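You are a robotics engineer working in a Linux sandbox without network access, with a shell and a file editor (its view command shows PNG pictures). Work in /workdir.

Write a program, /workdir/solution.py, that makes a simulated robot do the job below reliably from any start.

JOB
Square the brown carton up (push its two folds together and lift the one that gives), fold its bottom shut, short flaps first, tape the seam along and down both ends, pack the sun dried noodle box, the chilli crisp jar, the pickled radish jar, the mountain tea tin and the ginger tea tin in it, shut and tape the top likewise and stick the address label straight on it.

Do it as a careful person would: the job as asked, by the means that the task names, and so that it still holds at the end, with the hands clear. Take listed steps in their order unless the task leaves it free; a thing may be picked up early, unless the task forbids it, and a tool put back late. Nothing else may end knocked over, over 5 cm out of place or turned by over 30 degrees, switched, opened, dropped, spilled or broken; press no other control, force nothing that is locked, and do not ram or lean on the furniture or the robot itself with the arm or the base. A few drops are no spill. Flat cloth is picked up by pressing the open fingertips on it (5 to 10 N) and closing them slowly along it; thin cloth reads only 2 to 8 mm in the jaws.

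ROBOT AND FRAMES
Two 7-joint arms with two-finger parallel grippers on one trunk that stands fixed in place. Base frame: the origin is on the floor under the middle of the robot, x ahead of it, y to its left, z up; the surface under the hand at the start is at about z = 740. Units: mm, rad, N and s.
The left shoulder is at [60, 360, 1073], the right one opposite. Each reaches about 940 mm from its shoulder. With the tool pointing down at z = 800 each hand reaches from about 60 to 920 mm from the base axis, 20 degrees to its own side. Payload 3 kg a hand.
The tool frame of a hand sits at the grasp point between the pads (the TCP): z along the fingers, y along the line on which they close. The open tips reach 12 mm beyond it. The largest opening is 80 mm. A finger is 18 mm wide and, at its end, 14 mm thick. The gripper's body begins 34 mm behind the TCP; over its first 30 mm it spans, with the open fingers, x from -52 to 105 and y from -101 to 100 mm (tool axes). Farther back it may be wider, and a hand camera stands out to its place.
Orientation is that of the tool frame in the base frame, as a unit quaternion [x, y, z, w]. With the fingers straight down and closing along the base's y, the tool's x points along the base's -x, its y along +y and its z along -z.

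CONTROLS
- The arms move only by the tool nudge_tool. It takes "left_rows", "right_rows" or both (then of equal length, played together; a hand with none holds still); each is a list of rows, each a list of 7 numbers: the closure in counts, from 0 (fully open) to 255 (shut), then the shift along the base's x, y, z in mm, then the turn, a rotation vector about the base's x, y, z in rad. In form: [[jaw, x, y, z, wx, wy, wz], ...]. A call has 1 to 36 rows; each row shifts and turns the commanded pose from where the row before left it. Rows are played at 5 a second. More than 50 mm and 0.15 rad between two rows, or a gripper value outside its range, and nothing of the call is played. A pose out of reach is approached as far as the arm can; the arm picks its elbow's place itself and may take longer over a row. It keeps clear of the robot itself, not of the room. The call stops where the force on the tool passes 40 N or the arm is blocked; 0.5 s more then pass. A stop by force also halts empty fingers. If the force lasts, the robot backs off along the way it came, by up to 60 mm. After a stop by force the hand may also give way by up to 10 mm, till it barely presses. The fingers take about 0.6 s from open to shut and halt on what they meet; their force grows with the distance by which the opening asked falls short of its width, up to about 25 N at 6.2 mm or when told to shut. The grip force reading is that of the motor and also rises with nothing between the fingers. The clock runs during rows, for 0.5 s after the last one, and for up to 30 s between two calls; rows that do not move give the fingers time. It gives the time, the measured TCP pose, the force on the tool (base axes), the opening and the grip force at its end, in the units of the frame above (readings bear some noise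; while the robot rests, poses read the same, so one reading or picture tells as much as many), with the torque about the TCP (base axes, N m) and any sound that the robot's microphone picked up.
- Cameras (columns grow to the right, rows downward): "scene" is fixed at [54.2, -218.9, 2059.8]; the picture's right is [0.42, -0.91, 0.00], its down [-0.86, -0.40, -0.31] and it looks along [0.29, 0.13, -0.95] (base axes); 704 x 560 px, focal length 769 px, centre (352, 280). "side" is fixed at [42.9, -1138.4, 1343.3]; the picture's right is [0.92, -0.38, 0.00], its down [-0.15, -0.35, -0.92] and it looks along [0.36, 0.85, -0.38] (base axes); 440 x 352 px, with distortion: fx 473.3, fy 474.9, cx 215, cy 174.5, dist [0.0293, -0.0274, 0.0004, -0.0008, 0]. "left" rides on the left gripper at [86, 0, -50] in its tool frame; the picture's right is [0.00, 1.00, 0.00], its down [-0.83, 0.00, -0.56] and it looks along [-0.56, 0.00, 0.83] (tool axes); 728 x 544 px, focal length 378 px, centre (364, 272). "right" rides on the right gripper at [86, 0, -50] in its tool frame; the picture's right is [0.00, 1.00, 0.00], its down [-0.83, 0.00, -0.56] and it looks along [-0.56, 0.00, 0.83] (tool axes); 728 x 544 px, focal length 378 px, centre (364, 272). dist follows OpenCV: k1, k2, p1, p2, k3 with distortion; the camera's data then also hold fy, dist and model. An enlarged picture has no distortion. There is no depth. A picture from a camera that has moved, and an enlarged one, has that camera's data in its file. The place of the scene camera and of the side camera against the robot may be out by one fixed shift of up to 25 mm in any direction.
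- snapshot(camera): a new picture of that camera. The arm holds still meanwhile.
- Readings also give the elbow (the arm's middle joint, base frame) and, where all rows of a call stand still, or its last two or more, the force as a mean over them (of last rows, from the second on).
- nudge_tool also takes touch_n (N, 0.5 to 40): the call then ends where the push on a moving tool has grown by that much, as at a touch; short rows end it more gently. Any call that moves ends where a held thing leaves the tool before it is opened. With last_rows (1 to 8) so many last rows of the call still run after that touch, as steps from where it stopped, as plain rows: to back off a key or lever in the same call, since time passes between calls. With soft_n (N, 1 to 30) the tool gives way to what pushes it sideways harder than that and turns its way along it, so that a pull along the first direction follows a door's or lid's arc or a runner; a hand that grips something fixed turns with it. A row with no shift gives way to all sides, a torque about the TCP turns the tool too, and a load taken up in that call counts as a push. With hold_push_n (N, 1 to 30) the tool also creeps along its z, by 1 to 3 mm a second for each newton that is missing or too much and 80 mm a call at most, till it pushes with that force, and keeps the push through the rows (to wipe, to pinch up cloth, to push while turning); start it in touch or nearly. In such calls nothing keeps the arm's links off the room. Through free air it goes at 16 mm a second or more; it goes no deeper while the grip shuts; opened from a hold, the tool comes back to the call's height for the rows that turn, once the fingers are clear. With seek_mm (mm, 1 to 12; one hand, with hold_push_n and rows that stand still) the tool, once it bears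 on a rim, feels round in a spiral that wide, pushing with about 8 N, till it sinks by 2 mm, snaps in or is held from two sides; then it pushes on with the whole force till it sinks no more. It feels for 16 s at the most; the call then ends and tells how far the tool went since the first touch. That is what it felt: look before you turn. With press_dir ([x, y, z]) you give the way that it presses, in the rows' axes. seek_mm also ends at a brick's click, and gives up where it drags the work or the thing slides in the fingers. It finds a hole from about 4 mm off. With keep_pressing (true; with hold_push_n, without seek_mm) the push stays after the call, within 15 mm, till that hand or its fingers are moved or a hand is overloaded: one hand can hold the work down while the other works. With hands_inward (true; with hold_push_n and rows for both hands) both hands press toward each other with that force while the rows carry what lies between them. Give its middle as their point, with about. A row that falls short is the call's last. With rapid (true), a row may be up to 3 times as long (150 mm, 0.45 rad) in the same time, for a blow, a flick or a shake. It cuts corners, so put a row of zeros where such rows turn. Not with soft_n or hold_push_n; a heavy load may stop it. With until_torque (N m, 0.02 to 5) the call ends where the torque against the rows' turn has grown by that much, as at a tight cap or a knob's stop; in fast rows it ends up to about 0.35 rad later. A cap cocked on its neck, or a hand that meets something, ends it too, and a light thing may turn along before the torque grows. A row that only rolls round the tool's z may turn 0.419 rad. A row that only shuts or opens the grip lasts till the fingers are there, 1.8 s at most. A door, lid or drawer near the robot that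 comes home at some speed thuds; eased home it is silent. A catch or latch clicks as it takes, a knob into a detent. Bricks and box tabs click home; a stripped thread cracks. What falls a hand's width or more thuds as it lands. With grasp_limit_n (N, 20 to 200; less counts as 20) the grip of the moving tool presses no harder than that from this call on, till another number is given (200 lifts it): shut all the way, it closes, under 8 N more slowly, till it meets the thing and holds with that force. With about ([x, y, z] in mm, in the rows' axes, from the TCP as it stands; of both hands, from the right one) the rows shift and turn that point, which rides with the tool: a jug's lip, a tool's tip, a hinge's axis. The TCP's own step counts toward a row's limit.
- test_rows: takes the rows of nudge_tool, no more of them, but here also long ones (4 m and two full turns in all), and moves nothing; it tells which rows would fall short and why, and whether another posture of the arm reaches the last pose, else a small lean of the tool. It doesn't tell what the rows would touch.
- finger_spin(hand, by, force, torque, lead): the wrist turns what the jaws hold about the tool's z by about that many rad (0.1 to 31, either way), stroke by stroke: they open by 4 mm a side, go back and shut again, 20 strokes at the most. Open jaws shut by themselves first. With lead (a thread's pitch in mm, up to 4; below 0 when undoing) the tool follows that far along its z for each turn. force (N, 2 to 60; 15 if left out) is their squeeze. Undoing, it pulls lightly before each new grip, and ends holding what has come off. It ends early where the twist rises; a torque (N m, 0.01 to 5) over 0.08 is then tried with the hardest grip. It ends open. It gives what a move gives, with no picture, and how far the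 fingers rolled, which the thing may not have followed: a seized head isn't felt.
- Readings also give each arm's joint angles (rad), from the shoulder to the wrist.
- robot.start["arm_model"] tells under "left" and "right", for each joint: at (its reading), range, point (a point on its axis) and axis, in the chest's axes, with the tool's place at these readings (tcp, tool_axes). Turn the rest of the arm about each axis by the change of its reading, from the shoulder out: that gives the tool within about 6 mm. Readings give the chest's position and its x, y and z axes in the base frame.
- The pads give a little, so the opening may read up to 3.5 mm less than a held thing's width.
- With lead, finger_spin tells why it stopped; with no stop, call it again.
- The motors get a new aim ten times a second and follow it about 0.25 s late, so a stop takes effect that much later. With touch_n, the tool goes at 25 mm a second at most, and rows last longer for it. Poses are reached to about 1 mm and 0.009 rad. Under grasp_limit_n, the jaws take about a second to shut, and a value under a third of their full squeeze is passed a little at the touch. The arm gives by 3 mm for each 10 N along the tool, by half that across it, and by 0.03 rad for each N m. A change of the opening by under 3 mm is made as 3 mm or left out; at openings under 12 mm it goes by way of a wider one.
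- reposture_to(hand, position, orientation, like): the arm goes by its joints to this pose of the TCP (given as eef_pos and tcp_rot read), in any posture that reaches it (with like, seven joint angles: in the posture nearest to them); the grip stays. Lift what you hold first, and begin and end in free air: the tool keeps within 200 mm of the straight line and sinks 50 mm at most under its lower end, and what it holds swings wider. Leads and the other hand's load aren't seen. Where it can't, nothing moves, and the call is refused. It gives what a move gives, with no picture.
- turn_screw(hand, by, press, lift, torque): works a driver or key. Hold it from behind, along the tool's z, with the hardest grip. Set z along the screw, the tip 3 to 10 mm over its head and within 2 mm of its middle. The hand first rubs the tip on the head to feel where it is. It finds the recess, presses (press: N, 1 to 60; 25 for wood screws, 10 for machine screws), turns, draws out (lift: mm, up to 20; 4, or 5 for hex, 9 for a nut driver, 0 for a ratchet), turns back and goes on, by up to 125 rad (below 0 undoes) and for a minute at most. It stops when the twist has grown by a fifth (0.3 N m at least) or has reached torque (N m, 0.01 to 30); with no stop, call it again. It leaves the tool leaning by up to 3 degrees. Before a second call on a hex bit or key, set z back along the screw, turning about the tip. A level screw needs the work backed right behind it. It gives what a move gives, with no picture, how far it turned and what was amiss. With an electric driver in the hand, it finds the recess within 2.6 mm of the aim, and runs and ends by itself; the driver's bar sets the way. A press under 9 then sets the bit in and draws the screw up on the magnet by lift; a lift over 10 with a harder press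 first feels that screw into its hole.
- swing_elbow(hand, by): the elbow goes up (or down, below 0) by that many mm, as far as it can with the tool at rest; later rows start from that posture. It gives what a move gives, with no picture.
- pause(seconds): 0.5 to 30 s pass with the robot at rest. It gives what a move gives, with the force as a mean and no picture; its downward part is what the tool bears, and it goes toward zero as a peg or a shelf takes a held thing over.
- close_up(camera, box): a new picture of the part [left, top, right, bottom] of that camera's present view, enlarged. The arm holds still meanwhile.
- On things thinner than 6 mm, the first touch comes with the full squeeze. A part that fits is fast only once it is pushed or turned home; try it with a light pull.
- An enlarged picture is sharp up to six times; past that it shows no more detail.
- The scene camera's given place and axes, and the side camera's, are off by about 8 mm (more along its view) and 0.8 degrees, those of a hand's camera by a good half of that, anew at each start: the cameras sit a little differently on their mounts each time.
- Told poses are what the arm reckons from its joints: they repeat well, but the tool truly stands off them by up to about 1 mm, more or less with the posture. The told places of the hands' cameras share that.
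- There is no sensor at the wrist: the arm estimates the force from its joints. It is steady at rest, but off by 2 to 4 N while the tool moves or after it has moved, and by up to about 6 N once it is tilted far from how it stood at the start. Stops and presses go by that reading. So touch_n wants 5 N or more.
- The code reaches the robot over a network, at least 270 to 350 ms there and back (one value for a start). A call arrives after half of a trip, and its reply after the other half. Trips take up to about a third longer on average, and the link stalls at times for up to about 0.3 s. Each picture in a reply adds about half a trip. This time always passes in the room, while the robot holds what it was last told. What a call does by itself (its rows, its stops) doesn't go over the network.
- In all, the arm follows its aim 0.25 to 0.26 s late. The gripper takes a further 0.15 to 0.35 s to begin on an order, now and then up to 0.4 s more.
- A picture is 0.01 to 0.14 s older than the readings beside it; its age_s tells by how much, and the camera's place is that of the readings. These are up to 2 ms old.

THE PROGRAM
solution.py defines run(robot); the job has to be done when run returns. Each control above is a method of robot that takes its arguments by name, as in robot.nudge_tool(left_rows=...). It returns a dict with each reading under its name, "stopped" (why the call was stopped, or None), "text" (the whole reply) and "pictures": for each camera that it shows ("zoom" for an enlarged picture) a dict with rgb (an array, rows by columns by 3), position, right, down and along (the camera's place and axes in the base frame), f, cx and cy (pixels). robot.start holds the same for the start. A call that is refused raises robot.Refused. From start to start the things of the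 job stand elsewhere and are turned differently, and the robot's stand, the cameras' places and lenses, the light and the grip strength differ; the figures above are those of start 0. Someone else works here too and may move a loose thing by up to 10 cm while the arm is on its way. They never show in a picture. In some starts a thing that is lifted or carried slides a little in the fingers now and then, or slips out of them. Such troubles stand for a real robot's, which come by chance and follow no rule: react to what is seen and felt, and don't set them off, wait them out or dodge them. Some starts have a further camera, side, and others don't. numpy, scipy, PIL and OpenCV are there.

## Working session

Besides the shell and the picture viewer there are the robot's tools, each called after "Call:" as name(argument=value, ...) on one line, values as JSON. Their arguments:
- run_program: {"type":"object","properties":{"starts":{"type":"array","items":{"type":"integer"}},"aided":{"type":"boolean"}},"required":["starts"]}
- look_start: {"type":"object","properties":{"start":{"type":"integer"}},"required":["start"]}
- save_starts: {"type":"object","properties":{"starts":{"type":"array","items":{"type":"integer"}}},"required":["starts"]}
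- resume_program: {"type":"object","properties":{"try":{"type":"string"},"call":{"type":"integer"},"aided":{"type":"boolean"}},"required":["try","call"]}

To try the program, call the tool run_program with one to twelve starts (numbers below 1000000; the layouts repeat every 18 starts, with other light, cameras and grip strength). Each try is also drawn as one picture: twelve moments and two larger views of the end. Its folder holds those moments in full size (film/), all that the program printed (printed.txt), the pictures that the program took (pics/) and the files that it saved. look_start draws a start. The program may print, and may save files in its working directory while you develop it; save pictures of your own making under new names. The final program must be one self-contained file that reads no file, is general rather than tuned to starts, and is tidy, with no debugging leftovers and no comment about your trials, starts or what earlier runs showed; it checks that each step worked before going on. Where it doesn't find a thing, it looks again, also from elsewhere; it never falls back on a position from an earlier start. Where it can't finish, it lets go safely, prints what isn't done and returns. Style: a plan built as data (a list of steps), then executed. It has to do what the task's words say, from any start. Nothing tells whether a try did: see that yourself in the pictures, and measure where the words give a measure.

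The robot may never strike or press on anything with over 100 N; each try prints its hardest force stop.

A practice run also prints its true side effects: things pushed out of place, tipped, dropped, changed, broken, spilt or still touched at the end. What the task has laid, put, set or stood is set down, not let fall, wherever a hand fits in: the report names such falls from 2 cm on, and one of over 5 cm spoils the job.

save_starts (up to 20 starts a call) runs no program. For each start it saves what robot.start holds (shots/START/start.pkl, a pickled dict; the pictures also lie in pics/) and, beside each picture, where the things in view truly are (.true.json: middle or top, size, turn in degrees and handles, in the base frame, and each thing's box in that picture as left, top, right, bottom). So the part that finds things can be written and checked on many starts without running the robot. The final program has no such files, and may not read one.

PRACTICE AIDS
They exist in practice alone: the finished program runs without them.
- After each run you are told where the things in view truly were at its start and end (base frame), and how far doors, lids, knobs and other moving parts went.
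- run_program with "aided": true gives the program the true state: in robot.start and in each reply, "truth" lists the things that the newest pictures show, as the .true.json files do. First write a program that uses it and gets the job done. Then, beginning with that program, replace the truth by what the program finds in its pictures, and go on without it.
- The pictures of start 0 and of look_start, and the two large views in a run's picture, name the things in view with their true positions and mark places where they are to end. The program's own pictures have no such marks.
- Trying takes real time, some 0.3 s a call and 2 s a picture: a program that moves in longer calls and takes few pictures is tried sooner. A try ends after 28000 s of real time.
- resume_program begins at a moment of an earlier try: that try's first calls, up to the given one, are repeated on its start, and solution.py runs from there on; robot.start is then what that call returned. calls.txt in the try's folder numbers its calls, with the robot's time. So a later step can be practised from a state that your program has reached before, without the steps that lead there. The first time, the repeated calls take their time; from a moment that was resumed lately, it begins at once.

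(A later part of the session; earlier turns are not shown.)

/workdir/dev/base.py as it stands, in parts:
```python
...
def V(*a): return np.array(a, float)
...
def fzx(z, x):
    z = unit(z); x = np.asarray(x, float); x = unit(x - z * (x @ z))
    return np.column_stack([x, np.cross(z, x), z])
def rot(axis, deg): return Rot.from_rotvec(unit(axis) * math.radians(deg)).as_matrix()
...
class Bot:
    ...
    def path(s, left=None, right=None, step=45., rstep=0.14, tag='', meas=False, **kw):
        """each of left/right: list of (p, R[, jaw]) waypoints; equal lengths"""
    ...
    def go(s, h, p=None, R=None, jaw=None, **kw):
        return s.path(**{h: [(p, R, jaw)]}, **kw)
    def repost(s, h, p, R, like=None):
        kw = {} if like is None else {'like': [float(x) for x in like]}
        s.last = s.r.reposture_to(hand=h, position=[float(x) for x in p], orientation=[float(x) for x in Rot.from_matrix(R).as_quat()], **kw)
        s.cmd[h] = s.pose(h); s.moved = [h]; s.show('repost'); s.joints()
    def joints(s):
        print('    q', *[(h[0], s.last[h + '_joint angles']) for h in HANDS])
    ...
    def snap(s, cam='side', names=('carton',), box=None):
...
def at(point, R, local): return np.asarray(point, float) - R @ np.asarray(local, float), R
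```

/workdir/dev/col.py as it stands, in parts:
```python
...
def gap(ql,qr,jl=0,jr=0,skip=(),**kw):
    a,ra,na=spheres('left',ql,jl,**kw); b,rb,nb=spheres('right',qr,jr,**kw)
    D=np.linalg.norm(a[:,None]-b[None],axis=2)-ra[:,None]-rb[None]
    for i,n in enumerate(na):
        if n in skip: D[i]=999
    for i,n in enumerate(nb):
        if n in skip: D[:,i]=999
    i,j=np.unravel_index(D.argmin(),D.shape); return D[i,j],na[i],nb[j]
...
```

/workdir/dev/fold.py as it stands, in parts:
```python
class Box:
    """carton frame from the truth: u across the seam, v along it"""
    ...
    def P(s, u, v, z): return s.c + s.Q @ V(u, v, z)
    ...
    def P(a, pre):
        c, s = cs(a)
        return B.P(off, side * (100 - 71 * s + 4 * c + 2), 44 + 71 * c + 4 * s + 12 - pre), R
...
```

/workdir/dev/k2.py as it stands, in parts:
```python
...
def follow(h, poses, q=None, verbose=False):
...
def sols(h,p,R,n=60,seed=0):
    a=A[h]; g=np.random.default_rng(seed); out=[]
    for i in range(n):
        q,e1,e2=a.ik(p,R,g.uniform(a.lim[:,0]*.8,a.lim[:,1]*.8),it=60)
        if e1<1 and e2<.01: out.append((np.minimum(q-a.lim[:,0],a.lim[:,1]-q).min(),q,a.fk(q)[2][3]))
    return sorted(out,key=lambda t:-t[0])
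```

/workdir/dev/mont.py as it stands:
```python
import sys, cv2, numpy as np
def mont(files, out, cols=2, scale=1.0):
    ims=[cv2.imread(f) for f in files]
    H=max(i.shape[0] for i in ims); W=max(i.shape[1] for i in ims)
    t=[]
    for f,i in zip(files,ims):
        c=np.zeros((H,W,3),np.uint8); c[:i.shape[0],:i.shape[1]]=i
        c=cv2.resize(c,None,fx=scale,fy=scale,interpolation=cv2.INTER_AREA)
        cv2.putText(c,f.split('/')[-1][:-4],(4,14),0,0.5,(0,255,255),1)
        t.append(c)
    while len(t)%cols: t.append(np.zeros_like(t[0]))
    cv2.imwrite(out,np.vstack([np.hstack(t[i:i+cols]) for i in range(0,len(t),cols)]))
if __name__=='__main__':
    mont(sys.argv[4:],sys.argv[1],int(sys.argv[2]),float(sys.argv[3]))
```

```bash
cd /workdir; for r in 035 036 037; do echo == $r; sed -n '/^def run/,$p' runs/${r}_start11/solution.py; cut -c1-220 runs/${r}_start11/printed.txt | grep -v "^    q" | head -48; done; sed -n '/^def run/,$p' runs/034_start11/solution.py
```

```text
== 035
def run(robot):
    b = Bot(robot); B = Box(b, 'bottom')
    R = B.Q @ fzx(-Z, -Y)
    b.path(right=[(B.P(0, 0, 200), R)], rstep=0.14); b.joints()
    P = long_flap(b, B, -1, R, [0, 0, 12], look=(8, 16, 30, 50, 70))
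    b.path(right=[P(a, 0) for a in (75, 60, 45, 30)] + [P(30, -50)], step=15); B.look()
   SNAP C back bottom -1.2; C front bottom 0.1; C left bottom 59.2; C left wall 88.3; C right bottom 63.0
      box [ 485.  -118.5  859. ] yaw -1.0 tilt 90
 t 175.1 | r [ 485.3 -118.6 1058.2] F[-0.8 -1.1  0.3] w0.0 
 t 176.7 | r [ 412.4 -117.3  993.3] F[ 0.2 -1.6  0.9] w0.0 
 t 178.1 | r [ 413.4 -116.9  990.5] F[-0.1 -2.   7.2] w0.0 
    off right [0.4 0.3 3.5] 0.004
8 t 179.4 | r [ 422.4 -117.3  990.3] F[-2.8 -1.1  8.6] w0.0 
    off right [0.3 0.1 3.4] 0.004
   SNAP C back bottom -1.2; C front bottom 3.1; C left bottom 59.2; C left wall 88.5; C right bottom 63.0
       [419.0, -115.0, 859.0]
16 t 181.2 | r [ 430.6 -117.1  989.7] F[-4.5 -2.7 10.9] w0.0 
    off right [-0.5  0.5  4.3] 0.004
   SNAP C back bottom -1.2; C front bottom 5.6; C left bottom 59.3; C left wall 89.9; C right bottom 63.0
       [424.0, -115.0, 859.0]
30 t 183.2 | r [ 445.8 -117.3  987.8] F[-6.1 -4.6 21.1] w0.0 
    off right [-0.2  0.5  8.3] 0.004
   SNAP C back bottom -1.2; C front bottom 5.9; C left bottom 59.3; C left wall 90.1; C right bottom 63.0
       [439.0, -115.0, 857.0]
50 t 185.4 | r [ 459.7 -115.4  990.1] F[ 0.6 -2.8 10.1] w0.0 stopped in row 4 (right hand): the force on the tool passed its limit at 48 N (the readings are from after the stop); the commanded pose is now the measured on
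    off right [-4.5  2.7 25.4] 0.009
   SNAP C back bottom -1.2; C front bottom 0.3; C left bottom 59.2; C left wall 89.6; C right bottom 62.9
       [456.0, -113.0, 859.0]
70 t 187.5 | r [ 469.1 -114.1  989.9] F[ 0.5 -0.2 10.4] w0.0 stopped in row 4 (right hand): the force on the tool passed its limit at 57 N (the readings are from after the stop); the commanded pose is now the measured on
    off right [-7.6  4.3 45.9] 0.015
   SNAP C back bottom -1.2; C front bottom -1.2; C left bottom 59.1; C left wall 89.2; C right bottom 62.9
       [466.0, -112.0, 859.0]
90 t 189.7 | r [ 475.9 -113.1  983.4] F[0.6 2.5 8.6] w0.0 stopped in row 5 (right hand): the force on the tool passed its limit at 47 N (the readings are from after the stop); the commanded pose is now the measured one
    off right [-6.1  5.3 61.1] 0.024
   SNAP C back bottom -1.2; C front bottom -3.2; C left bottom 59.1; C left wall 88.4; C right bottom 62.9
       [475.0, -111.0, 859.0]
 t 191.5 | r [ 479.8 -112.6  981.7] F[ 2.9 -2.9 10. ] w0.0 stopped in row 3 (right hand): the force on the tool passed its limit at 45 N (the readings are from after the stop); the commanded pose is now the measured one
    off right [ 33.8   5.2 -50.8] 0.032
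   SNAP C back bottom -1.2; C front bottom -4.2; C left bottom 59.1; C left wall 87.9; C right bottom 62.9
      box [ 552.5 -114.   858.5] yaw -1.0 tilt 89
== 036
def run(robot):
    b = Bot(robot); b.jaw['right'] = 0; B = Box(b, 'bottom')
    RH = B.Q @ fzx(-Z, X)
    b.path(right=[(B.P(34, -6, 52), RH)], step=5)
    RF = B.Q @ rot(X, -25) @ rot(Y, -12) @ fzx(-Z, -X)
    k = min((V(0, 13, 12), V(0, -13, 12)), key=lambda k: (RF @ k)[2])
    def F(a, pre, v=88):
        c, s = cs(a)
        return at(B.P(-(70 - 71 * s + 4 * c - 2 + 5 * s), v, 48 + 71 * c + 4 * s - pre), RF, k)
    b.repost('left', F(0, -70)[0] + V(-30, 30, 0), RF, [0.17, 0.16, 0.08, 2.2, 0, 1.1, 0.26])
    b.path(left=[F(0, -30) + (255,), F(0, -4)]); b.joints()
    b.path(left=[F(0, 4)], step=3)
    a0 = 0
    for a1 in (10, 20, 30, 45):
        b.path(left=[F(a, 4) for a in np.linspace(a0, a1, 4)[1:]], step=6, tag=str(a1)); a0 = a1
        b.snap('side', ('bottom', 'left wall'), box=[60, 60, 330, 300]); print('      ', b.T['brown carton']['centre'])
    b.path(right=[(B.P(40, -15, 80), RH), (B.P(45, -40, 170), RH), (B.P(90, -90, 170), RH, 255)])
    b.path(left=[F(a, np.interp(a, [45, 90], [4, 2])) for a in np.linspace(45, 90, 8)[1:]], step=8); B.look()
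   SNAP C back bottom -1.2; C front bottom 0.1; C left bottom 89.4; C left wall 88.3; C right bottom 89.5
      box [ 485.5 -117.5  859. ] yaw -1.0 tilt 90
 t 177.3 | r [ 519.1 -123.   911.3] F[-0.6  0.   4.5] w80.2 
Traceback (most recent call last):
  File "solution.py", line 135, in run
    b.repost('left', F(0, -70)[0] + V(-30, 30, 0), RF, [0.17, 0.16, 0.08, 2.2, 0, 1.1, 0.26])
    ~~~~~~~~^^^^^^^^^^^^^^^^^^^^^^^^^^^^^^^^^^^^^^^^^^^^^^^^^^^^^^^^^^^^^^^^^^^^^^^^^^^^^^^^^
  File "solution.py", line 75, in repost
    s.last = s.r.reposture_to(hand=h, position=[float(x) for x in p], orientation=[float(x) for x in Rot.from_matrix(R).as_quat()], **kw)
             ~~~~~~~~~~~~~~~~^^^^^^^^^^^^^^^^^^^^^^^^^^^^^^^^^^^^^^^^^^^^^^^^^^^^^^^^^^^^^^^^^^^^^^^^^^^^^^^^^^^^^^^^^^^^^^^^^^^^^^^^^^^^
Refused: it found no way there; nothing moved
== 037
def run(robot):
    b = Bot(robot); b.jaw['right'] = 0; B = Box(b, 'bottom')
    RH = B.Q @ fzx(-Z, X)
    b.by('right', [0, 0, -5], step=5)
    RF = B.Q @ rot(X, -25) @ rot(Y, -12) @ fzx(-Z, -X)
    k = min((V(0, 13, 12), V(0, -13, 12)), key=lambda k: (RF @ k)[2])
    def F(a, pre, v=88):
        c, s = cs(a)
        return at(B.P(-(70 - 71 * s + 4 * c - 2 + 5 * s), v, 48 + 71 * c + 4 * s - pre), RF, k)
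    b.repost('left', V(450, 220, 1050), RF, [0.17, 0.16, 0.08, 2.2, 0, 1.1, 0.26])
    b.path(left=[F(0, -30) + (255,), F(0, -4)]); b.joints()
    b.path(left=[F(0, 4)], step=3)
    a0 = 0
    for a1 in (10, 20, 30, 45):
        b.path(left=[F(a, 4) for a in np.linspace(a0, a1, 4)[1:]], step=6, tag=str(a1)); a0 = a1
        b.snap('side', ('bottom', 'left wall'), box=[60, 60, 330, 300]); print('      ', b.T['brown carton']['centre'])
    b.path(right=[(B.P(40, -15, 80), RH), (B.P(45, -40, 170), RH), (B.P(90, -90, 170), RH, 255)])
    b.path(left=[F(a, np.interp(a, [45, 90], [4, 2])) for a in np.linspace(45, 90, 8)[1:]], step=8); B.look()
   SNAP C back bottom -1.2; C front bottom 0.1; C left bottom 89.4; C left wall 88.3; C right bottom 89.5
      box [ 485.5 -117.5  859. ] yaw -1.0 tilt 90
 t 177.1 | r [ 516.3 -118.5  913.6] F[0.3 0.5 5. ] w79.8 
repost t 181.8 | l [ 449.9  219.8 1050. ] F[ 1.5 -1.4 -2.3] w0.0 
 t 184.2 | l [ 426.1   56.4 1033.1] F[ 0.8 -0.9 -0.5] w0.0 
    >> left hand out of reach, approached as far as the arm can: row 4 (row 4: the arm would meet the other arm; short by 5.0 mm and 0.0 rad)
    off left [13.7 91.4 35. ] 0.006
 t 186.2 | l [ 425.4   53.8 1032.2] F[-0.6  1.7 -1.1] w0.0 
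    >> left hand out of reach, approached as far as the arm can: row 2 (row 2: the arm would meet the other arm; short by 3.0 mm and 0.0 rad)
    off left [13.  88.8 42.1] 0.006
10 t 187.2 | l [ 426.1   53.  1031.7] F[ 1.4  0.3 -0.7] w0.0 
    >> left hand out of reach, approached as far as the arm can: row 1 (row 1: the arm would meet the other arm; short by 5.0 mm and 0.0 rad)
    off left [ 2.1 88.2 42. ] 0.006
   SNAP C back bottom -1.2; C front bottom 0.1; C left bottom 94.6; C left wall 88.2; C right bottom 94.7
       [414.0, -114.0, 859.0]
20 t 188.9 | l [ 426.1   53.  1031.8] F[ 1.5  0.2 -0.7] w0.0 
    >> left hand out of reach, approached as far as the arm can: row 1 (row 1: the arm would meet the other arm; short by 6.0 mm and 0.0 rad)
    off left [-9.1 88.4 44.6] 0.006
   SNAP C back bottom -1.2; C front bottom 0.1; C left bottom 94.6; C left wall 88.2; C right bottom 94.7
       [414.0, -114.0, 859.0]
30 t 190.5 | l [ 426.1   53.  1031.8] F[ 1.3  0.3 -0.7] w0.0 
    >> left hand out of reach, approached as far as the arm can: row 1 (row 1: the arm would meet the other arm; short by 6.0 mm and 0.0 rad)
    off left [-19.9  88.6  49.2] 0.006
   SNAP C back bottom -1.2; C front bottom 0.1; C left bottom 94.6; C left wall 88.2; C right bottom 94.7
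       [414.0, -114.0, 859.0]
45 t 192.1 | l [ 426.1   53.  1031.8] F[ 1.5  0.3 -0.7] w0.0 
    >> left hand out of reach, approached as far as the arm can: row 1 (row 1: the arm would meet the other arm; short by 6.0 mm and 0.0 rad)
    off left [-34.2  88.9  59.6] 0.006
   SNAP C back bottom -1.2; C front bottom 0.1; C left bottom 94.6; C left wall 88.2; C right bottom 94.7
       [414.0, -114.0, 859.0]
 t 195.1 | r [ 573.7 -209.3 1028.5] F[-0.1 -0.2 -0.7] w0.0 
 t 200.2 | l [481.7 -35.9 926.4] F[ 0.1 -1.8  0.4] w0.0 
   SNAP C back bottom -1.2; C front bottom 0.1; C left bottom 62.1; C left wall 88.0; C right bottom 63.0
      box [ 491.5 -129.5  859. ] yaw -2.0 tilt 90
def run(robot):
    b = Bot(robot); B = Box(b, 'bottom')
    RH = B.Q @ fzx(-Z, X)
    b.path(right=[(B.P(0, -100, 200), rot(Z, 90) @ fzx(-Z, -X)), (B.P(0, 0, 200), RH)], rstep=0.14); b.joints()
    short_flap(b, B, 1); B.look()
    b.path(right=[(B.P(32, 0, 150), RH, 0), (B.P(32, 0, 100), RH)])
    b.path(right=[(B.P(32, 0, 58), RH)], step=8); B.look()
    RF = B.Q @ rot(Y, -50) @ fzx(-Z, -X)
    def F(a, r, gap=0):
        c, s = cs(a); n = V(-c, 0, s)
        k = max((V(-8, 0, 12), V(8, 0, 12)), key=lambda k: -(B.Q.T @ RF @ k) @ n)
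        return at(B.P(*(V(-70, 0, 48) + r * V(s, 0, c) + (4 + gap) * n)), RF, k)
    p = F(0, 62, 30)[0]
    b.repost('left', p + V(-30, 100, 60), RF, [0.17, 0.16, -0.6, 2.5, 0.3, 0.9, 0])
    b.path(left=[F(0, 62, 30) + (255,), F(0, 62, 3)]); b.joints()
    b.path(left=[F(a, np.interp(a, [0, 30, 90], [62, 52, 45])) for a in np.linspace(0, 45, 10)], step=8); B.look()
    b.path(left=[F(a, np.interp(a, [0, 30, 90], [62, 52, 45])) for a in np.linspace(45, 70, 6)], step=8); B.look()
    b.path(right=[(B.P(40, 0, 80), RH), (B.P(40, 0, 170), RH), (B.P(110, 0, 170), RH, 255)])
    b.path(left=[F(a, 45) for a in np.linspace(70, 91, 6)], step=8); B.look()
    def G(a, r, gap=0):
        c, s = cs(a); n = V(c, 0, s)
        return at(B.P(*(V(70, 0, 48) + r * V(-s, 0, c) + (4 + gap) * n)), RH, [-8, 0, 12])
    b.path(right=[G(0, 55, 25), G(0, 55, 3)])
    b.path(right=[G(a, np.interp(a, [0, 30, 90], [55, 48, 40])) for a in np.linspace(0, 91, 19)], step=8); B.look()
    b.path(right=[G(60, 45, 5), G(30, 55, 20), (B.P(60, -50, 220), RH)], left=[F(60, 45, 5), F(30, 55, 20), (B.P(-120, 50, 200), RF)], step=15); B.look()
```

```bash
cd /workdir; cat > /tmp/t.py <<'E'
import sys; sys.path.insert(0,'dev')
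from col import *
c=V(485,-118,859)
def F(a,side=1,end=-1,r=48,el=15):
    R0=rot(X,el*-end*-1)@fzx(V(0,-end,0),Z)
    Rr=rot(Y,-side*a)
    return c+V(side*70,0,48)+Rr@V(side*2,end*90,r),Rr@R0
print(F(0)[1].round(2))
ql=follow('left',[(c+V(-38,0,58),fzx(-Z,-X))])[0][-1]; print(ql)
for el in (0,20):
  S=sols('right',*F(0,el=el),n=30)
  for m,q,e in S[:8]:
    Q,w,err=follow('right',[F(a,el=el) for a in (20,40,60)],q)
    print(el,round(m,2),q,e.round(),round(w,2),round(err,1),[(round(g[0]),g[1],g[2]) for g in [gap(ql,x,0,240,prot=0) for x in [q,Q[-1]]]])
  print(follow('right',[(F(0,el=el)[0]+V(0,-80,50),F(0,el=el)[1]),F(0,el=el),F(60,el=el)],verbose=True)[1:])
E
python3 /tmp/t.py
```

```text
[[ 0.    1.    0.  ]
 [ 0.26  0.    0.97]
 [ 0.97  0.   -0.26]]
[ 0.61  0.4   0.3   1.96 -0.16  0.8   1.  ]
0 0.81 [ 0.21  0.43 -0.34  2.23  1.54  1.75  0.49] [ 265. -346. 1327.] 0.69 0.0 [(30, 'body', 'body'), (28, 'body', 'cam')]
0 0.81 [ 0.1   0.42 -0.23  2.23  1.52  1.71  0.49] [ 263. -359. 1329.] 0.69 0.0 [(30, 'body', 'body'), (28, 'body', 'cam')]
0 0.81 [ 0.05  0.42 -0.18  2.23  1.5   1.69  0.49] [ 263. -365. 1329.] 0.69 0.0 [(30, 'body', 'body'), (28, 'body', 'cam')]
0 0.78 [-1.    0.64  0.93  2.25  1.17  1.22  0.58] [ 240. -516. 1297.] 0.66 0.0 [(30, 'body', 'body'), (28, 'body', 'cam')]
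0 0.77 [-1.12  0.77  1.07  2.27  1.06  1.1   0.64] [ 232. -552. 1273.] 0.64 0.0 [(30, 'body', 'body'), (28, 'body', 'cam')]
0 0.77 [ 2.01 -0.77 -2.07  2.27  1.05  1.1   0.64] [ 232. -554. 1272.] 0.64 0.0 [(30, 'body', 'body'), (28, 'body', 'cam')]
0 0.76 [ 1.95 -0.86 -2.    2.28  0.98  1.03  0.68] [ 227. -575. 1254.] 0.62 0.0 [(30, 'body', 'body'), (28, 'body', 'cam')]
0 0.22 [-1.99 -1.42  1.78  2.33  2.64  2.67  0.99] [ 263. -106. 1103.] 0.06 0.0 [(-32, 'prot', 'fore'), (-34, 'prot', 'fore')]
right [ 557. -288. 1005.] [-0.15  0.33 -0.15  2.2   1.36  1.78  0.58] elbow [ 236. -400. 1345.] err 0.0
right [ 557. -208.  955.] [-0.06  0.41 -0.06  2.23  1.48  1.65  0.5 ] elbow [ 261. -377. 1330.] err 0.0
right [ 514. -208.  933.] [-0.07  0.39 -0.06  2.35  1.46  1.64 -0.65] elbow [ 255. -379. 1334.] err 0.0
(np.float64(0.6909309499012193), np.float64(0.023083425220049227))
20 0.76 [ 0.24  0.26 -0.29  2.28  1.38  1.37  0.62] [ 218. -346. 1359.] 0.48 0.0 [(26, 'body', 'body'), (-1, 'body', 'cam')]
20 0.76 [ 0.21  0.26 -0.26  2.28  1.37  1.36  0.63] [ 218. -348. 1359.] 0.48 0.0 [(26, 'body', 'body'), (-1, 'body', 'cam')]
20 0.76 [ 0.15  0.25 -0.2   2.28  1.36  1.35  0.63] [ 218. -353. 1359.] 0.48 0.0 [(26, 'body', 'body'), (-1, 'body', 'cam')]
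20 0.73 [-1.02  0.44  1.03  2.31  1.08  1.01  0.74] [ 212. -471. 1340.] 0.49 0.0 [(26, 'body', 'body'), (-1, 'body', 'cam')]
20 0.72 [ 2.01 -0.54 -1.99  2.32  0.99  0.92  0.79] [ 210. -501. 1327.] 0.48 0.0 [(26, 'body', 'body'), (-1, 'body', 'cam')]
20 0.72 [-1.14  0.56  1.17  2.32  0.98  0.91  0.79] [ 210. -505. 1324.] 0.47 0.0 [(26, 'body', 'body'), (-1, 'body', 'cam')]
20 0.7 [ 1.94 -0.64 -1.9   2.33  0.89  0.84  0.85] [ 208. -529. 1310.] 0.44 0.0 [(26, 'body', 'body'), (-1, 'body', 'cam')]
20 0.34 [-1.43  1.39  1.4   2.39 -0.26  0.6   1.64] [ 185. -659. 1116.] 0.06 0.0 [(26, 'body', 'body'), (-1, 'body', 'cam')]
right [ 557. -288. 1005.] [-0.07  0.17 -0.16  2.25  1.19  1.47  0.7 ] elbow [ 193. -382. 1371.] err 0.0
right [ 557. -208.  955.] [ 0.03  0.25 -0.07  2.28  1.34  1.32  0.63] elbow [ 217. -362. 1359.] err 0.0
right [ 514. -208.  933.] [-0.    0.18 -0.05  2.56  1.74  1.32 -0.67] elbow [ 198. -364. 1369.] err 0.0
(np.float64(0.4804980305022375), np.float64(0.0011321726875459476))
```

```bash
cd /workdir; cat dev/base.py dev/fold.py > solution.py; cat >> solution.py <<'E'
def run(robot):
    b = Bot(robot); B = Box(b, 'bottom')
    def look():
        b.snap('side', ('bottom', 'left wall'), box=[60, 60, 330, 300]); print('      ', b.T.get('brown carton', {}).get('centre'))
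    def F(a, r=54, v=-91):
        Rr = rot(Y, -a)
        return B.P(*(V(70, 0, 48) + Rr @ V(2, v, r))), B.Q @ Rr @ fzx(Y, Z)
    b.go('right', V(520, -330, 1050))
    b.repost('right', *F(0, 90, -200), [-0.15, 0.33, -0.15, 2.2, 1.36, 1.78, 0.58])
    RH = B.Q @ fzx(-Z, -X)
    b.path(left=[(B.P(-38, 0, 170), RH, 0), (B.P(-38, 0, 100), RH)])
    b.path(left=[(B.P(-38, 0, 56), RH)], step=10); look()
    b.path(right=[F(0, 54, -150) + (150,), F(0)], step=20)
    b.path(right=[F(0) + (255,)]); look()
    b.path(right=[F(a) for a in np.linspace(0, 30, 7)[1:]]); look()
    b.path(right=[F(a) for a in np.linspace(30, 60, 7)[1:]]); look(); b.joints()
    RT = B.Q @ fzx(-Z, Y)
    b.path(left=[(B.P(-38, 0, 165), RH), (B.P(-50, 70, 175), RH), (B.P(-50, 70, 175), RT)]); look(); b.joints()
    b.path(left=[(B.P(-50, 70, 48 + 12 + 50), RT)], step=20)
    b.path(left=[(B.P(-20, 70, 48 + 12 + 50), RT), (B.P(0, 70, 48 + 12 + 48), RT)], step=8); look()
    b.path(left=[(B.P(0, 70, 48 + 12 + 24), RT)], step=6); look()
    b.path(right=[F(60) + (225,)]); b.path(right=[F(60, 54, -170)], step=15); look()
    b.path(left=[(B.P(0, 70, 48 + 12 + 4), RT)], step=5); look()
    b.path(left=[(B.P(0, 70, 48 + 12 + 1), RT)], step=5); B.look()
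E
```

```text
(no output)
```

Call:
resume_program(try="034_start11", call=91, aided=true)

```text
start 11: the program ran to its end; ended at 216 s after 27 calls; force stops 1, the hardest at 45 N; side effects: gp carton back bottom is still touched; gp carton front bottom is still touched; picture: runs/040_start11/film.png
truly, at the start (base frame, mm): brown carton middle [378.0, -52.0, 742.0], turned -90.0 degrees; sun dried noodle box middle [630.0, -45.0, 760.0], turned -90.0 degrees; brown carton inside top [336.0, -52.0, 813.0], turned -90.0 degrees; chilli crisp jar middle [311.0, 208.0, 772.0], turned -33.0 degrees; pickled radish jar middle [332.0, 110.0, 772.0], turned 99.0 degrees; mountain tea tin middle [460.0, 184.0, 774.0], turned -88.0 degrees; ginger tea tin middle [518.0, 116.0, 774.0], turned -79.0 degrees; address label middle [625.0, 143.0, 815.0], turned -86.0 degrees; carton leaflet middle [774.0, -150.0, 873.0], turned -90.0 degrees; brown carton back top flap middle [462.0, -192.0, 751.0], turned to 0.0 degrees (shut 90.0, open 0.0); red tape gun middle [500.0, -369.0, 769.0], turned 7.0 degrees; brown carton right top flap middle [458.0, -222.0, 744.0], turned to -0.0 degrees (shut 90.0, open 0.0); brown carton front top flap middle [461.0, -52.0, 742.0], turned to 0.0 degrees (shut 90.0, open 0.0); brown carton left top flap middle [457.0, -22.0, 748.0], turned to 0.0 degrees (shut 90.0, open 0.0); brown carton back wall middle [378.0, -192.0, 751.0], turned to 178.0 degrees (shut 90.0, open 0.0); brown carton right wall middle [378.0, -222.0, 744.0], turned to 2.0 degrees (shut 90.0, open 0.0)
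truly, at the end (base frame, mm): brown carton middle [443.0, -111.0, 859.0], turned -95.0 degrees; sun dried noodle box middle [630.0, -45.0, 760.0], turned -90.0 degrees; brown carton inside top [515.0, -118.0, 901.0], turned -95.0 degrees; chilli crisp jar middle [311.0, 208.0, 772.0], turned -33.0 degrees; pickled radish jar middle [371.0, 225.0, 772.0], turned 99.0 degrees; mountain tea tin middle [442.0, 225.0, 774.0], turned -90.0 degrees; ginger tea tin middle [505.0, 225.0, 774.0], turned -90.0 degrees; address label middle [625.0, 143.0, 815.0], turned -86.0 degrees; brown carton left bottom flap middle [520.0, -53.0, 904.0], turned to 88.1 degrees (shut 90.0, open 0.0); brown carton front bottom flap middle [448.0, -112.0, 942.0], turned to 8.6 degrees (shut 90.0, open 0.0); brown carton left wall middle [524.0, -17.0, 859.0], turned to 89.0 degrees (shut 90.0, open 0.0); brown carton back bottom flap middle [552.0, -123.0, 918.0], turned to 71.5 degrees (shut 90.0, open 0.0); brown carton right wall middle [506.0, -220.0, 859.0], turned to 89.0 degrees (shut 90.0, open 0.0); brown carton right bottom flap middle [509.0, -185.0, 904.0], turned to 88.7 degrees (shut 90.0, open 0.0); brown carton back wall middle [586.0, -126.0, 859.0], turned to 91.0 degrees (shut 90.0, open 0.0); brown carton left top flap middle [524.0, -17.0, 779.0], turned to -0.0 degrees (shut 90.0, open 0.0)
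truly, parts that move: brown carton back top flap turns from 90 (shut) to 0 (open) degrees: 0 at the start, 0 to 1.3 on the way, 1.3 at the end; brown carton right top flap turns from 90 (shut) to 0 (open) degrees: -0 at the start, -0 to -0 on the way, 0 at the end; brown carton front top flap turns from 90 (shut) to 0 (open) degrees: 0 at the start, 0 to 0.9 on the way, 0.6 at the end; brown carton left top flap turns from 90 (shut) to 0 (open) degrees: 0 at the start, 0 to 0 on the way, -0 at the end; brown carton back wall turns from 90 (shut) to 0 (open) degrees: 178 at the start, 89.9 to 178 on the way, 91 at the end; brown carton right wall turns from 90 (shut) to 0 (open) degrees: 2 at the start, 2 to 90.1 on the way, 89 at the end; brown carton left bottom flap turns from 90 (shut) to 0 (open) degrees: 59.2 at the start, 59.2 to 91.7 on the way, 88.1 at the end; brown carton back bottom flap turns from 90 (shut) to 0 (open) degrees: -1.2 at the start, -1.2 to 72 on the way, 71.5 at the end
9.0]
 t 187.7 | r [ 555.6 -210.9  960.3] F[1.8 2.1 1.2] w33.1 
 t 189.2 | r [ 555.1 -210.8  960.4] F[0.2 3.6 1.6] w3.4 
   SNAP C back bottom -0.6; C front bottom 0.1; C left bottom 91.2; C left wall 87.9; C right bottom 91.8
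       [414.0, -112.0, 859.0]
 t 191.8 | r [ 528.5 -210.2  954.7] F[2.3 2.9 5.1] w3.4 
   SNAP C back bottom 28.2; C front bottom 0.1; C left bottom 91.6; C left wall 87.9; C right bottom 92.2
       [413.0, -112.0, 859.0]
 t 194.4 | r [ 508.2 -209.6  935.3] F[1.7 2.6 1.9] w3.4 
   SNAP C back bottom 58.8; C front bottom 0.1; C left bottom 91.7; C left wall 87.9; C right bottom 92.4
       [413.0, -112.0, 859.0]
    q ('l', [-1.583, -0.504, 2.423, 1.943, 0.438, 0.859, 0.588]) ('r', [-0.061, 0.367, -0.077, 2.381, 1.478, 1.641, -0.648])
 t 199.2 | l [ 436.3  -47.3 1034.8] F[ 0.7  1.1 -1.2] w80.2 
   SNAP C back bottom 58.9; C front bottom 0.1; C left bottom 85.9; C left wall 87.3; C right bottom 88.8
       [414.0, -111.0, 859.0]
    q ('l', [-1.47, -0.089, 2.279, 2.091, 0.079, 0.998, -0.82]) ('r', [-0.061, 0.368, -0.077, 2.375, 1.473, 1.642, -0.649])
 t 201.4 | l [436.8 -47.3 969.1] F[ 0.6 -1.3  0. ] w80.2 
 t 203.6 | l [484.8 -48.2 968.1] F[-5.9  1.   3.7] w80.2 
   SNAP C back bottom 59.7; C front bottom 15.0; C left bottom 87.5; C left wall 89.8; C right bottom 87.6
       [425.0, -109.0, 860.0]
 t 205.8 | l [485.9 -48.4 951.8] F[-5.8  2.6 17.7] w80.2 
    off left [-0.3  0.1  8.8] 0.009
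   SNAP C back bottom 62.0; C front bottom 19.1; C left bottom 87.8; C left wall 90.1; C right bottom 87.6
       [428.0, -108.0, 860.0]
 t 209.1 | r [ 510.  -211.   933.6] F[1.1 3.  1.9] w8.7 
    off right [ 2.4 -1.1 -2.1] 0.047
 t 211.2 | r [ 506.5 -289.1  934.8] F[0.3 3.1 2.8] w8.7 
   SNAP C back bottom 68.0; C front bottom 10.0; C left bottom 87.9; C left wall 89.2; C right bottom 88.4
       [437.0, -110.0, 859.0]
 t 213.3 | l [489.5 -49.1 942.1] F[-0.3  3.5 37.8] w80.2 
    off left [ 3.3 -0.6 19.1] 0.019
   SNAP C back bottom 72.0; C front bottom 11.9; C left bottom 88.2; C left wall 89.2; C right bottom 88.7
       [440.0, -110.0, 859.0]
 t 215.1 | l [489.9 -49.2 943.2] F[-0.6  1.   2.9] w80.2 stopped in row 1 (left hand): the force on the tool passed its limit at 45 N (the readings are from after the stop); the commanded pose is now the measured one
    off left [ 3.7 -0.7 23.2] 0.027
   SNAP C back bottom 71.5; C front bottom 8.6; C left bottom 88.1; C left wall 89.0; C right bottom 88.7
      box [ 514.5 -118.5  859. ] yaw -5.0 tilt 90
```

```bash
cd /workdir; python3 dev/mont.py pics/m.png 4 0.7 $(ls $(ls -d runs/* | tail -1)/pics/*zoom.png | tail -12)
```

```text
(no output)
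```

View /workdir/pics/m.png

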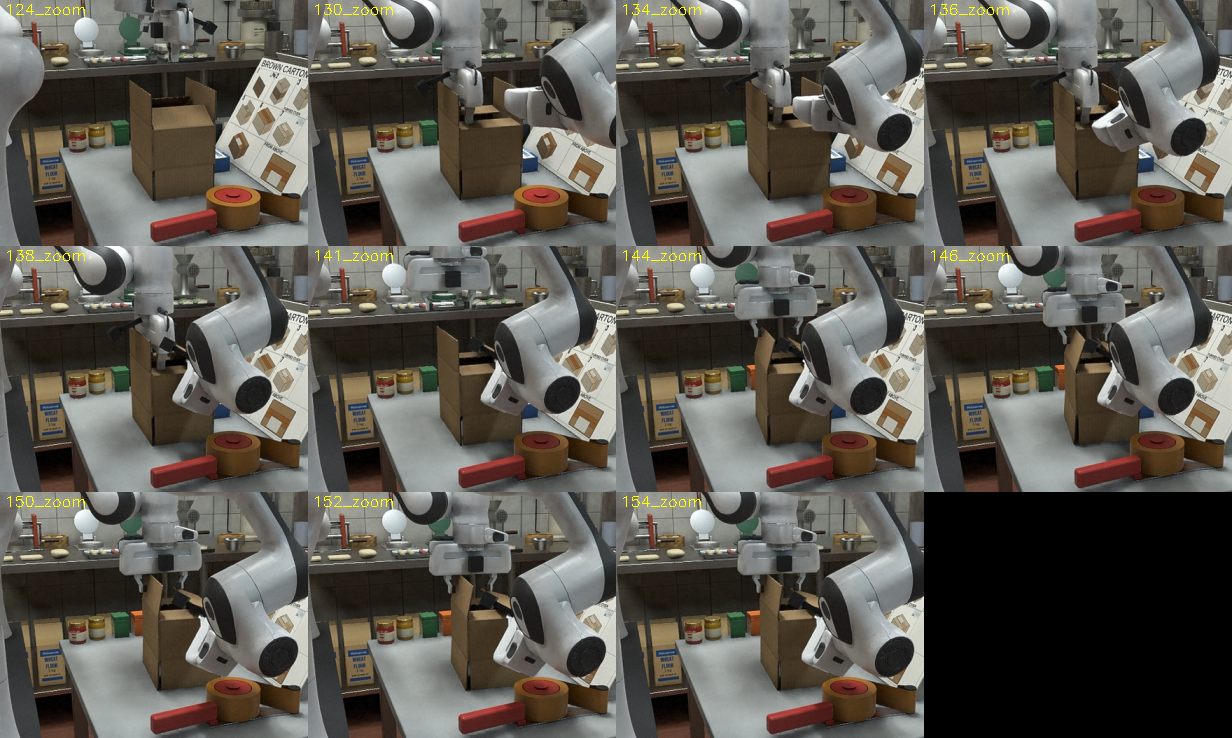

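```bash
cd /workdir; tail -28 runs/040_start11/calls.txt | cut -c1-110; cat dev/base.py dev/fold.py > solution.py; cat >> solution.py <<'E'
def run(robot):
    b = Bot(robot); B = Box(b, 'bottom'); b.jaw['left'] = 0
    def look():
        b.snap('side', ('bottom', 'left wall'), box=[60, 60, 330, 300]); print('      ', b.T.get('brown carton', {}).get('centre'))
    def F(a, s=1, r=54, v=-91):
        Rr = rot(Y, -a * s)
        return B.P(*(V(70 * s, 0, 48) + Rr @ V(2 * s, v, r))), B.Q @ Rr @ fzx(Y, Z)
    RH = B.Q @ fzx(-Z, -X); RT = B.Q @ fzx(-Z, Y)
    b.path(left=[(B.P(-38, 0, 165), RH), (B.P(0, 90, 175), RH), (B.P(0, 90, 175), RT)]); look()
    b.path(right=[F(a) for a in (50, 40, 36)]); b.path(right=[F(36) + (170,)]); b.path(right=[F(36, v=-135)], step=15); look()
    b.path(right=[F(0, -1, v=-140) + (120,), F(0, -1)], step=25); b.path(right=[F(0, -1) + (255,)]); look()
    b.path(right=[F(a, -1) for a in np.linspace(0, 40, 7)[1:]]); look()
    b.path(right=[F(a, -1) for a in np.linspace(40, 60, 5)[1:]]); look(); b.joints()
    b.path(right=[F(a, -1) for a in (50, 40, 36)]); b.path(right=[F(36, -1) + (170,)]); b.path(right=[F(36, -1, v=-170)], step=15); B.look()
    b.path(left=[(B.P(0, 70, 48 + 12 + 65), RT)], step=20)
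    b.path(left=[(B.P(0, 70, 48 + 12 + 24), RT)], step=6); look()
    b.path(left=[(B.P(0, 70, 48 + 12 + 4), RT)], step=5); look()
    b.path(left=[(B.P(0, 70, 48 + 12 + 0), RT)], step=5); B.look()
E
```

```text
91 171.2 s nudge_tool
92 171.6 s close_up
93 173.9 s nudge_tool
94 179.4 s reposture_to
95 183.1 s nudge_tool
96 184.9 s nudge_tool
97 185.3 s close_up
98 187.7 s nudge_tool
99 189.2 s nudge_tool
100 189.6 s close_up
101 191.8 s nudge_tool
102 192.1 s close_up
103 194.4 s nudge_tool
104 194.7 s close_up
105 199.2 s nudge_tool
106 199.5 s close_up
107 201.4 s nudge_tool
108 203.6 s nudge_tool
109 204.0 s close_up
110 205.8 s nudge_tool
111 206.2 s close_up
112 209.1 s nudge_tool
113 211.2 s nudge_tool
114 211.5 s close_up
115 213.3 s nudge_tool
116 213.7 s close_up
117 215.1 s nudge_tool
118 215.5 s close_up
```

Call:
resume_program(try="040_start11", call=104, aided=true)

```text
start 11: the program ran to its end; ended at 231 s after 25 calls; force stops 1, the hardest at 52 N; side effects: gp carton back bottom is still touched; gp carton front bottom is still touched; picture: runs/041_start11/film.png
truly, at the start (base frame, mm): brown carton middle [378.0, -52.0, 742.0], turned -90.0 degrees; sun dried noodle box middle [630.0, -45.0, 760.0], turned -90.0 degrees; brown carton inside top [336.0, -52.0, 813.0], turned -90.0 degrees; chilli crisp jar middle [311.0, 208.0, 772.0], turned -33.0 degrees; pickled radish jar middle [332.0, 110.0, 772.0], turned 99.0 degrees; mountain tea tin middle [460.0, 184.0, 774.0], turned -88.0 degrees; ginger tea tin middle [518.0, 116.0, 774.0], turned -79.0 degrees; address label middle [625.0, 143.0, 815.0], turned -86.0 degrees; carton leaflet middle [774.0, -150.0, 873.0], turned -90.0 degrees; brown carton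 back top flap middle [462.0, -192.0, 751.0], turned to 0.0 degrees (shut 90.0, open 0.0); red tape gun middle [500.0, -369.0, 769.0], turned 7.0 degrees; brown carton right top flap middle [458.0, -222.0, 744.0], turned to -0.0 degrees (shut 90.0, open 0.0); brown carton front top flap middle [461.0, -52.0, 742.0], turned to 0.0 degrees (shut 90.0, open 0.0); brown carton left top flap middle [457.0, -22.0, 748.0], turned to 0.0 degrees (shut 90.0, open 0.0); brown carton back wall middle [378.0, -192.0, 751.0], turned to 178.0 degrees (shut 90.0, open 0.0); brown carton right wall middle [378.0, -222.0, 744.0], turned to 2.0 degrees (shut 90.0, open 0.0)
truly, at the end (base frame, mm): brown carton middle [387.0, -111.0, 859.0], turned -91.0 degrees; sun dried noodle box middle [630.0, -45.0, 760.0], turned -90.0 degrees; brown carton inside top [459.0, -112.0, 901.0], turned -91.0 degrees; chilli crisp jar middle [311.0, 208.0, 772.0], turned -33.0 degrees; pickled radish jar middle [371.0, 225.0, 772.0], turned 99.0 degrees; mountain tea tin middle [442.0, 225.0, 774.0], turned -90.0 degrees; ginger tea tin middle [505.0, 225.0, 774.0], turned -90.0 degrees; address label middle [625.0, 143.0, 815.0], turned -86.0 degrees; brown carton left bottom flap middle [461.0, -46.0, 903.0], turned to 89.5 degrees (shut 90.0, open 0.0); brown carton back bottom flap middle [506.0, -113.0, 932.0], turned to 45.3 degrees (shut 90.0, open 0.0); brown carton left wall middle [462.0, -10.0, 859.0], turned to 90.2 degrees (shut 90.0, open 0.0); brown carton front bottom flap middle [423.0, -112.0, 908.0], turned to 87.7 degrees (shut 90.0, open 0.0); brown carton back wall middle [531.0, -113.0, 858.0], turned to 89.8 degrees (shut 90.0, open 0.0); brown carton right bottom flap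 middle [458.0, -178.0, 903.0], turned to 89.5 degrees (shut 90.0, open 0.0); brown carton right wall middle [457.0, -214.0, 859.0], turned to 90.2 degrees (shut 90.0, open 0.0); brown carton left top flap middle [461.0, -10.0, 779.0], turned to -0.0 degrees (shut 90.0, open 0.0)
truly, parts that move: brown carton back top flap turns from 90 (shut) to 0 (open) degrees: 0 at the start, 0 to 8.9 on the way, 8.9 at the end; brown carton right top flap turns from 90 (shut) to 0 (open) degrees: -0 at the start, -0 to -0 on the way, 0 at the end; brown carton front top flap turns from 90 (shut) to 0 (open) degrees: 0 at the start, -2.5 to 0.9 on the way, -0.3 at the end; brown carton left top flap turns from 90 (shut) to 0 (open) degrees: 0 at the start, 0 to 0 on the way, -0 at the end; brown carton back wall turns from 90 (shut) to 0 (open) degrees: 178 at the start, 89.8 to 178 on the way, 89.8 at the end; brown carton right wall turns from 90 (shut) to 0 (open) degrees: 2 at the start, 2 to 90.2 on the way, 90.2 at the end; brown carton left bottom flap turns from 90 (shut) to 0 (open) degrees: 59.2 at the start, 59.2 to 91.7 on the way, 89.5 at the end; brown carton back bottom flap turns from 90 (shut) to 0 (open) degrees: -1.2 at the start, -1.2 to 58.8 on the way, 45.3 at the end
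 
   SNAP C back bottom 58.8; C front bottom 0.1; C left bottom 86.2; C left wall 87.7; C right bottom 88.7
       [414.0, -112.0, 859.0]
 t 202.3 | r [ 521.5 -208.7  952. ] F[1.2 2.5 0.8] w3.4 
 t 203.7 | r [ 521.2 -208.6  952.2] F[0.9 2.9 0.7] w26.2 
 t 205.2 | r [ 519.7 -252.6  952.2] F[2.1 2.  1.7] w26.2 
   SNAP C back bottom 30.9; C front bottom 0.1; C left bottom 81.2; C left wall 88.0; C right bottom 87.3
       [415.0, -110.0, 859.0]
 t 208.0 | r [ 409.7 -205.   961.3] F[0.8 1.3 0.7] w42.2 
 t 210.2 | r [ 409.6 -204.7  961.5] F[2.1 2.2 1.5] w3.0 
   SNAP C back bottom 30.7; C front bottom 0.0; C left bottom 81.1; C left wall 88.0; C right bottom 87.3
       [414.0, -110.0, 859.0]
 t 212.7 | r [ 445.4 -206.7  955.6] F[ 0.3 -0.2 21.3] w6.8 
    off right [-0.1 -0.5  5.4] 0.023
   SNAP C back bottom 24.2; C front bottom 25.8; C left bottom 82.7; C left wall 89.9; C right bottom 82.8
       [426.0, -110.0, 859.0]
 t 214.9 | r [ 457.2 -206.6  936. ] F[2.2 1.5 4.7] w3.0 
   SNAP C back bottom 25.2; C front bottom 58.2; C left bottom 87.4; C left wall 89.9; C right bottom 87.4
       [416.0, -109.0, 860.0]
    q ('l', [-1.681, -0.169, 2.382, 2.009, 0.14, 1.014, -0.967]) ('r', [-0.059, 0.271, -0.086, 2.543, 1.478, 1.627, 1.363])
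 t 217.3 | r [ 441.8 -205.7  952. ] F[0.8 2.6 0.7] w3.0 
 t 218.8 | r [ 442.  -205.8  951.9] F[0.5 2.2 0.9] w27.0 
 t 220.8 | r [ 439.  -285.2  952.3] F[1.2 2.4 0.8] w27.0 
   SNAP C back bottom 25.2; C front bottom 26.4; C left bottom 83.4; C left wall 89.8; C right bottom 83.1
      box [ 487. -113.  859.] yaw -2.0 tilt 90
 t 222.8 | l [490.4 -42.7 984.1] F[0.5 3.  3.3] w79.8 
 t 224.6 | l [495.  -43.6 983. ] F[ 0.  -0.6  3.1] w80.2 stopped in row 5 (left hand): the force on the tool passed its limit at 52 N (the readings are from after the stop); the commanded pose is now the measured one
    off left [ 5.6 -0.6 40. ] 0.002
   SNAP C back bottom 27.2; C front bottom 28.1; C left bottom 83.6; C left wall 89.9; C right bottom 83.6
       [417.0, -111.0, 859.0]
 t 228.6 | l [489.7 -43.7 927. ] F[1.9 2.7 9.7] w79.8 
    off left [ 0.3 -0.7  4. ] 0.01
   SNAP C back bottom 42.0; C front bottom 85.1; C left bottom 89.3; C left wall 90.2; C right bottom 89.4
       [385.0, -111.0, 859.0]
 t 230.2 | l [489.7 -43.8 924.2] F[-0.6  2.4 14. ] w79.8 
    off left [ 0.3 -0.8  5.2] 0.014
   SNAP C back bottom 45.2; C front bottom 87.7; C left bottom 89.5; C left wall 90.2; C right bottom 89.5
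      box [ 459.  -112.   858.5] yaw -1.0 tilt 90
```

```bash
cd /workdir; cut -c1-150 runs/041*/printed.txt | head -24; tail -3 runs/041*/calls.txt; python3 dev/mont.py pics/m.png 5 0.55 $(ls $(ls -d runs/* | tail -1)/pics/*zoom.png | tail -10)
```

```text
   SNAP C back bottom 58.8; C front bottom 0.1; C left bottom 91.7; C left wall 87.9; C right bottom 92.4
      box [ 485.5 -116.5  859.5] yaw -2.0 tilt 90
 t 199.9 | l [ 489.   -26.5 1033.6] F[ 2.  -0.4 -1. ] w80.2 
   SNAP C back bottom 58.8; C front bottom 0.1; C left bottom 86.2; C left wall 87.7; C right bottom 88.7
       [414.0, -112.0, 859.0]
 t 202.3 | r [ 521.5 -208.7  952. ] F[1.2 2.5 0.8] w3.4 
 t 203.7 | r [ 521.2 -208.6  952.2] F[0.9 2.9 0.7] w26.2 
 t 205.2 | r [ 519.7 -252.6  952.2] F[2.1 2.  1.7] w26.2 
   SNAP C back bottom 30.9; C front bottom 0.1; C left bottom 81.2; C left wall 88.0; C right bottom 87.3
       [415.0, -110.0, 859.0]
 t 208.0 | r [ 409.7 -205.   961.3] F[0.8 1.3 0.7] w42.2 
 t 210.2 | r [ 409.6 -204.7  961.5] F[2.1 2.2 1.5] w3.0 
   SNAP C back bottom 30.7; C front bottom 0.0; C left bottom 81.1; C left wall 88.0; C right bottom 87.3
       [414.0, -110.0, 859.0]
 t 212.7 | r [ 445.4 -206.7  955.6] F[ 0.3 -0.2 21.3] w6.8 
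    off right [-0.1 -0.5  5.4] 0.023
   SNAP C back bottom 24.2; C front bottom 25.8; C left bottom 82.7; C left wall 89.9; C right bottom 82.8
       [426.0, -110.0, 859.0]
 t 214.9 | r [ 457.2 -206.6  936. ] F[2.2 1.5 4.7] w3.0 
   SNAP C back bottom 25.2; C front bottom 58.2; C left bottom 87.4; C left wall 89.9; C right bottom 87.4
       [416.0, -109.0, 860.0]
    q ('l', [-1.681, -0.169, 2.382, 2.009, 0.14, 1.014, -0.967]) ('r', [-0.059, 0.271, -0.086, 2.543, 1.478, 1.627, 1.363])
 t 217.3 | r [ 441.8 -205.7  952. ] F[0.8 2.6 0.7] w3.0 
 t 218.8 | r [ 442.  -205.8  951.9] F[0.5 2.2 0.9] w27.0 
127 228.9 s close_up
128 230.2 s nudge_tool
129 230.5 s close_up
```

View /workdir/pics/m.png

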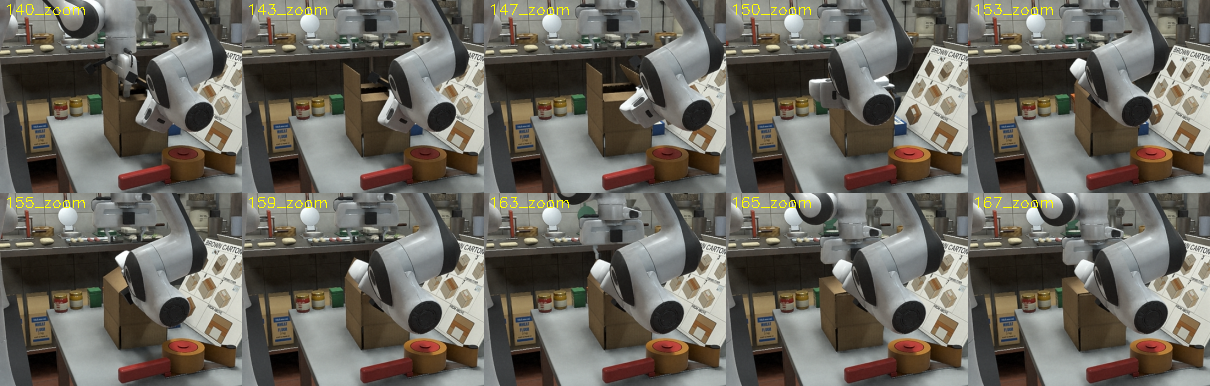

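```bash
cd /workdir; cat dev/base.py dev/fold.py > solution.py; cat >> solution.py <<'E'
def run(robot):
    b = Bot(robot); B = Box(b, 'bottom'); b.jaw['left'] = 0
    def look():
        b.snap('side', ('bottom', 'left wall'), box=[60, 60, 330, 300]); print('      ', b.T.get('brown carton', {}).get('centre'))
    def F(a, s=1, r=54, v=-91):
        Rr = rot(Y, -a * s)
        return B.P(*(V(70 * s, 0, 48) + Rr @ V(2 * s, v, r))), B.Q @ Rr @ fzx(Y, Z)
    RH = B.Q @ fzx(-Z, -X); RT = B.Q @ fzx(-Z, Y); RL = B.Q @ rot(Y, 25) @ fzx(-Z, -X)
    def H(h): return at(B.P(36, 60, 52 + h), RL, [-8, 0, 12])
    b.path(left=[(B.P(-38, 0, 150), RH), H(95) + (255,), H(40)]); b.path(left=[H(21)], step=8); look()
    b.path(right=[F(60) + (215,)]); b.path(right=[F(60, v=-135)], step=15); look()
    b.path(left=[H(-1)], step=6); look()
    b.path(right=[F(0, -1, v=-140) + (120,), F(0, -1)], step=25); b.path(right=[F(0, -1) + (255,)])
    b.path(right=[F(a, -1) for a in np.linspace(0, 60, 11)[1:]]); look(); b.joints()
    b.path(left=[H(75) + (0,), (B.P(0, 70, 48 + 12 + 75), RT), (B.P(0, 70, 48 + 12 + 50), RT)], step=30); look()
    b.path(left=[(B.P(0, 70, 48 + 12 + 22), RT)], step=8)
    b.path(right=[F(60, -1) + (215,)]); b.path(right=[F(60, -1, v=-170)], step=15); look()
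    b.path(left=[(B.P(0, 70, 48 + 12 + 4), RT)], step=5); look()
    b.path(left=[(B.P(0, 70, 48 + 12 + 0), RT)], step=5)
    b.go('right', b.cmd['right'][0] + V(0, -100, 150)); B.look()
E
```

```text
(no output)
```

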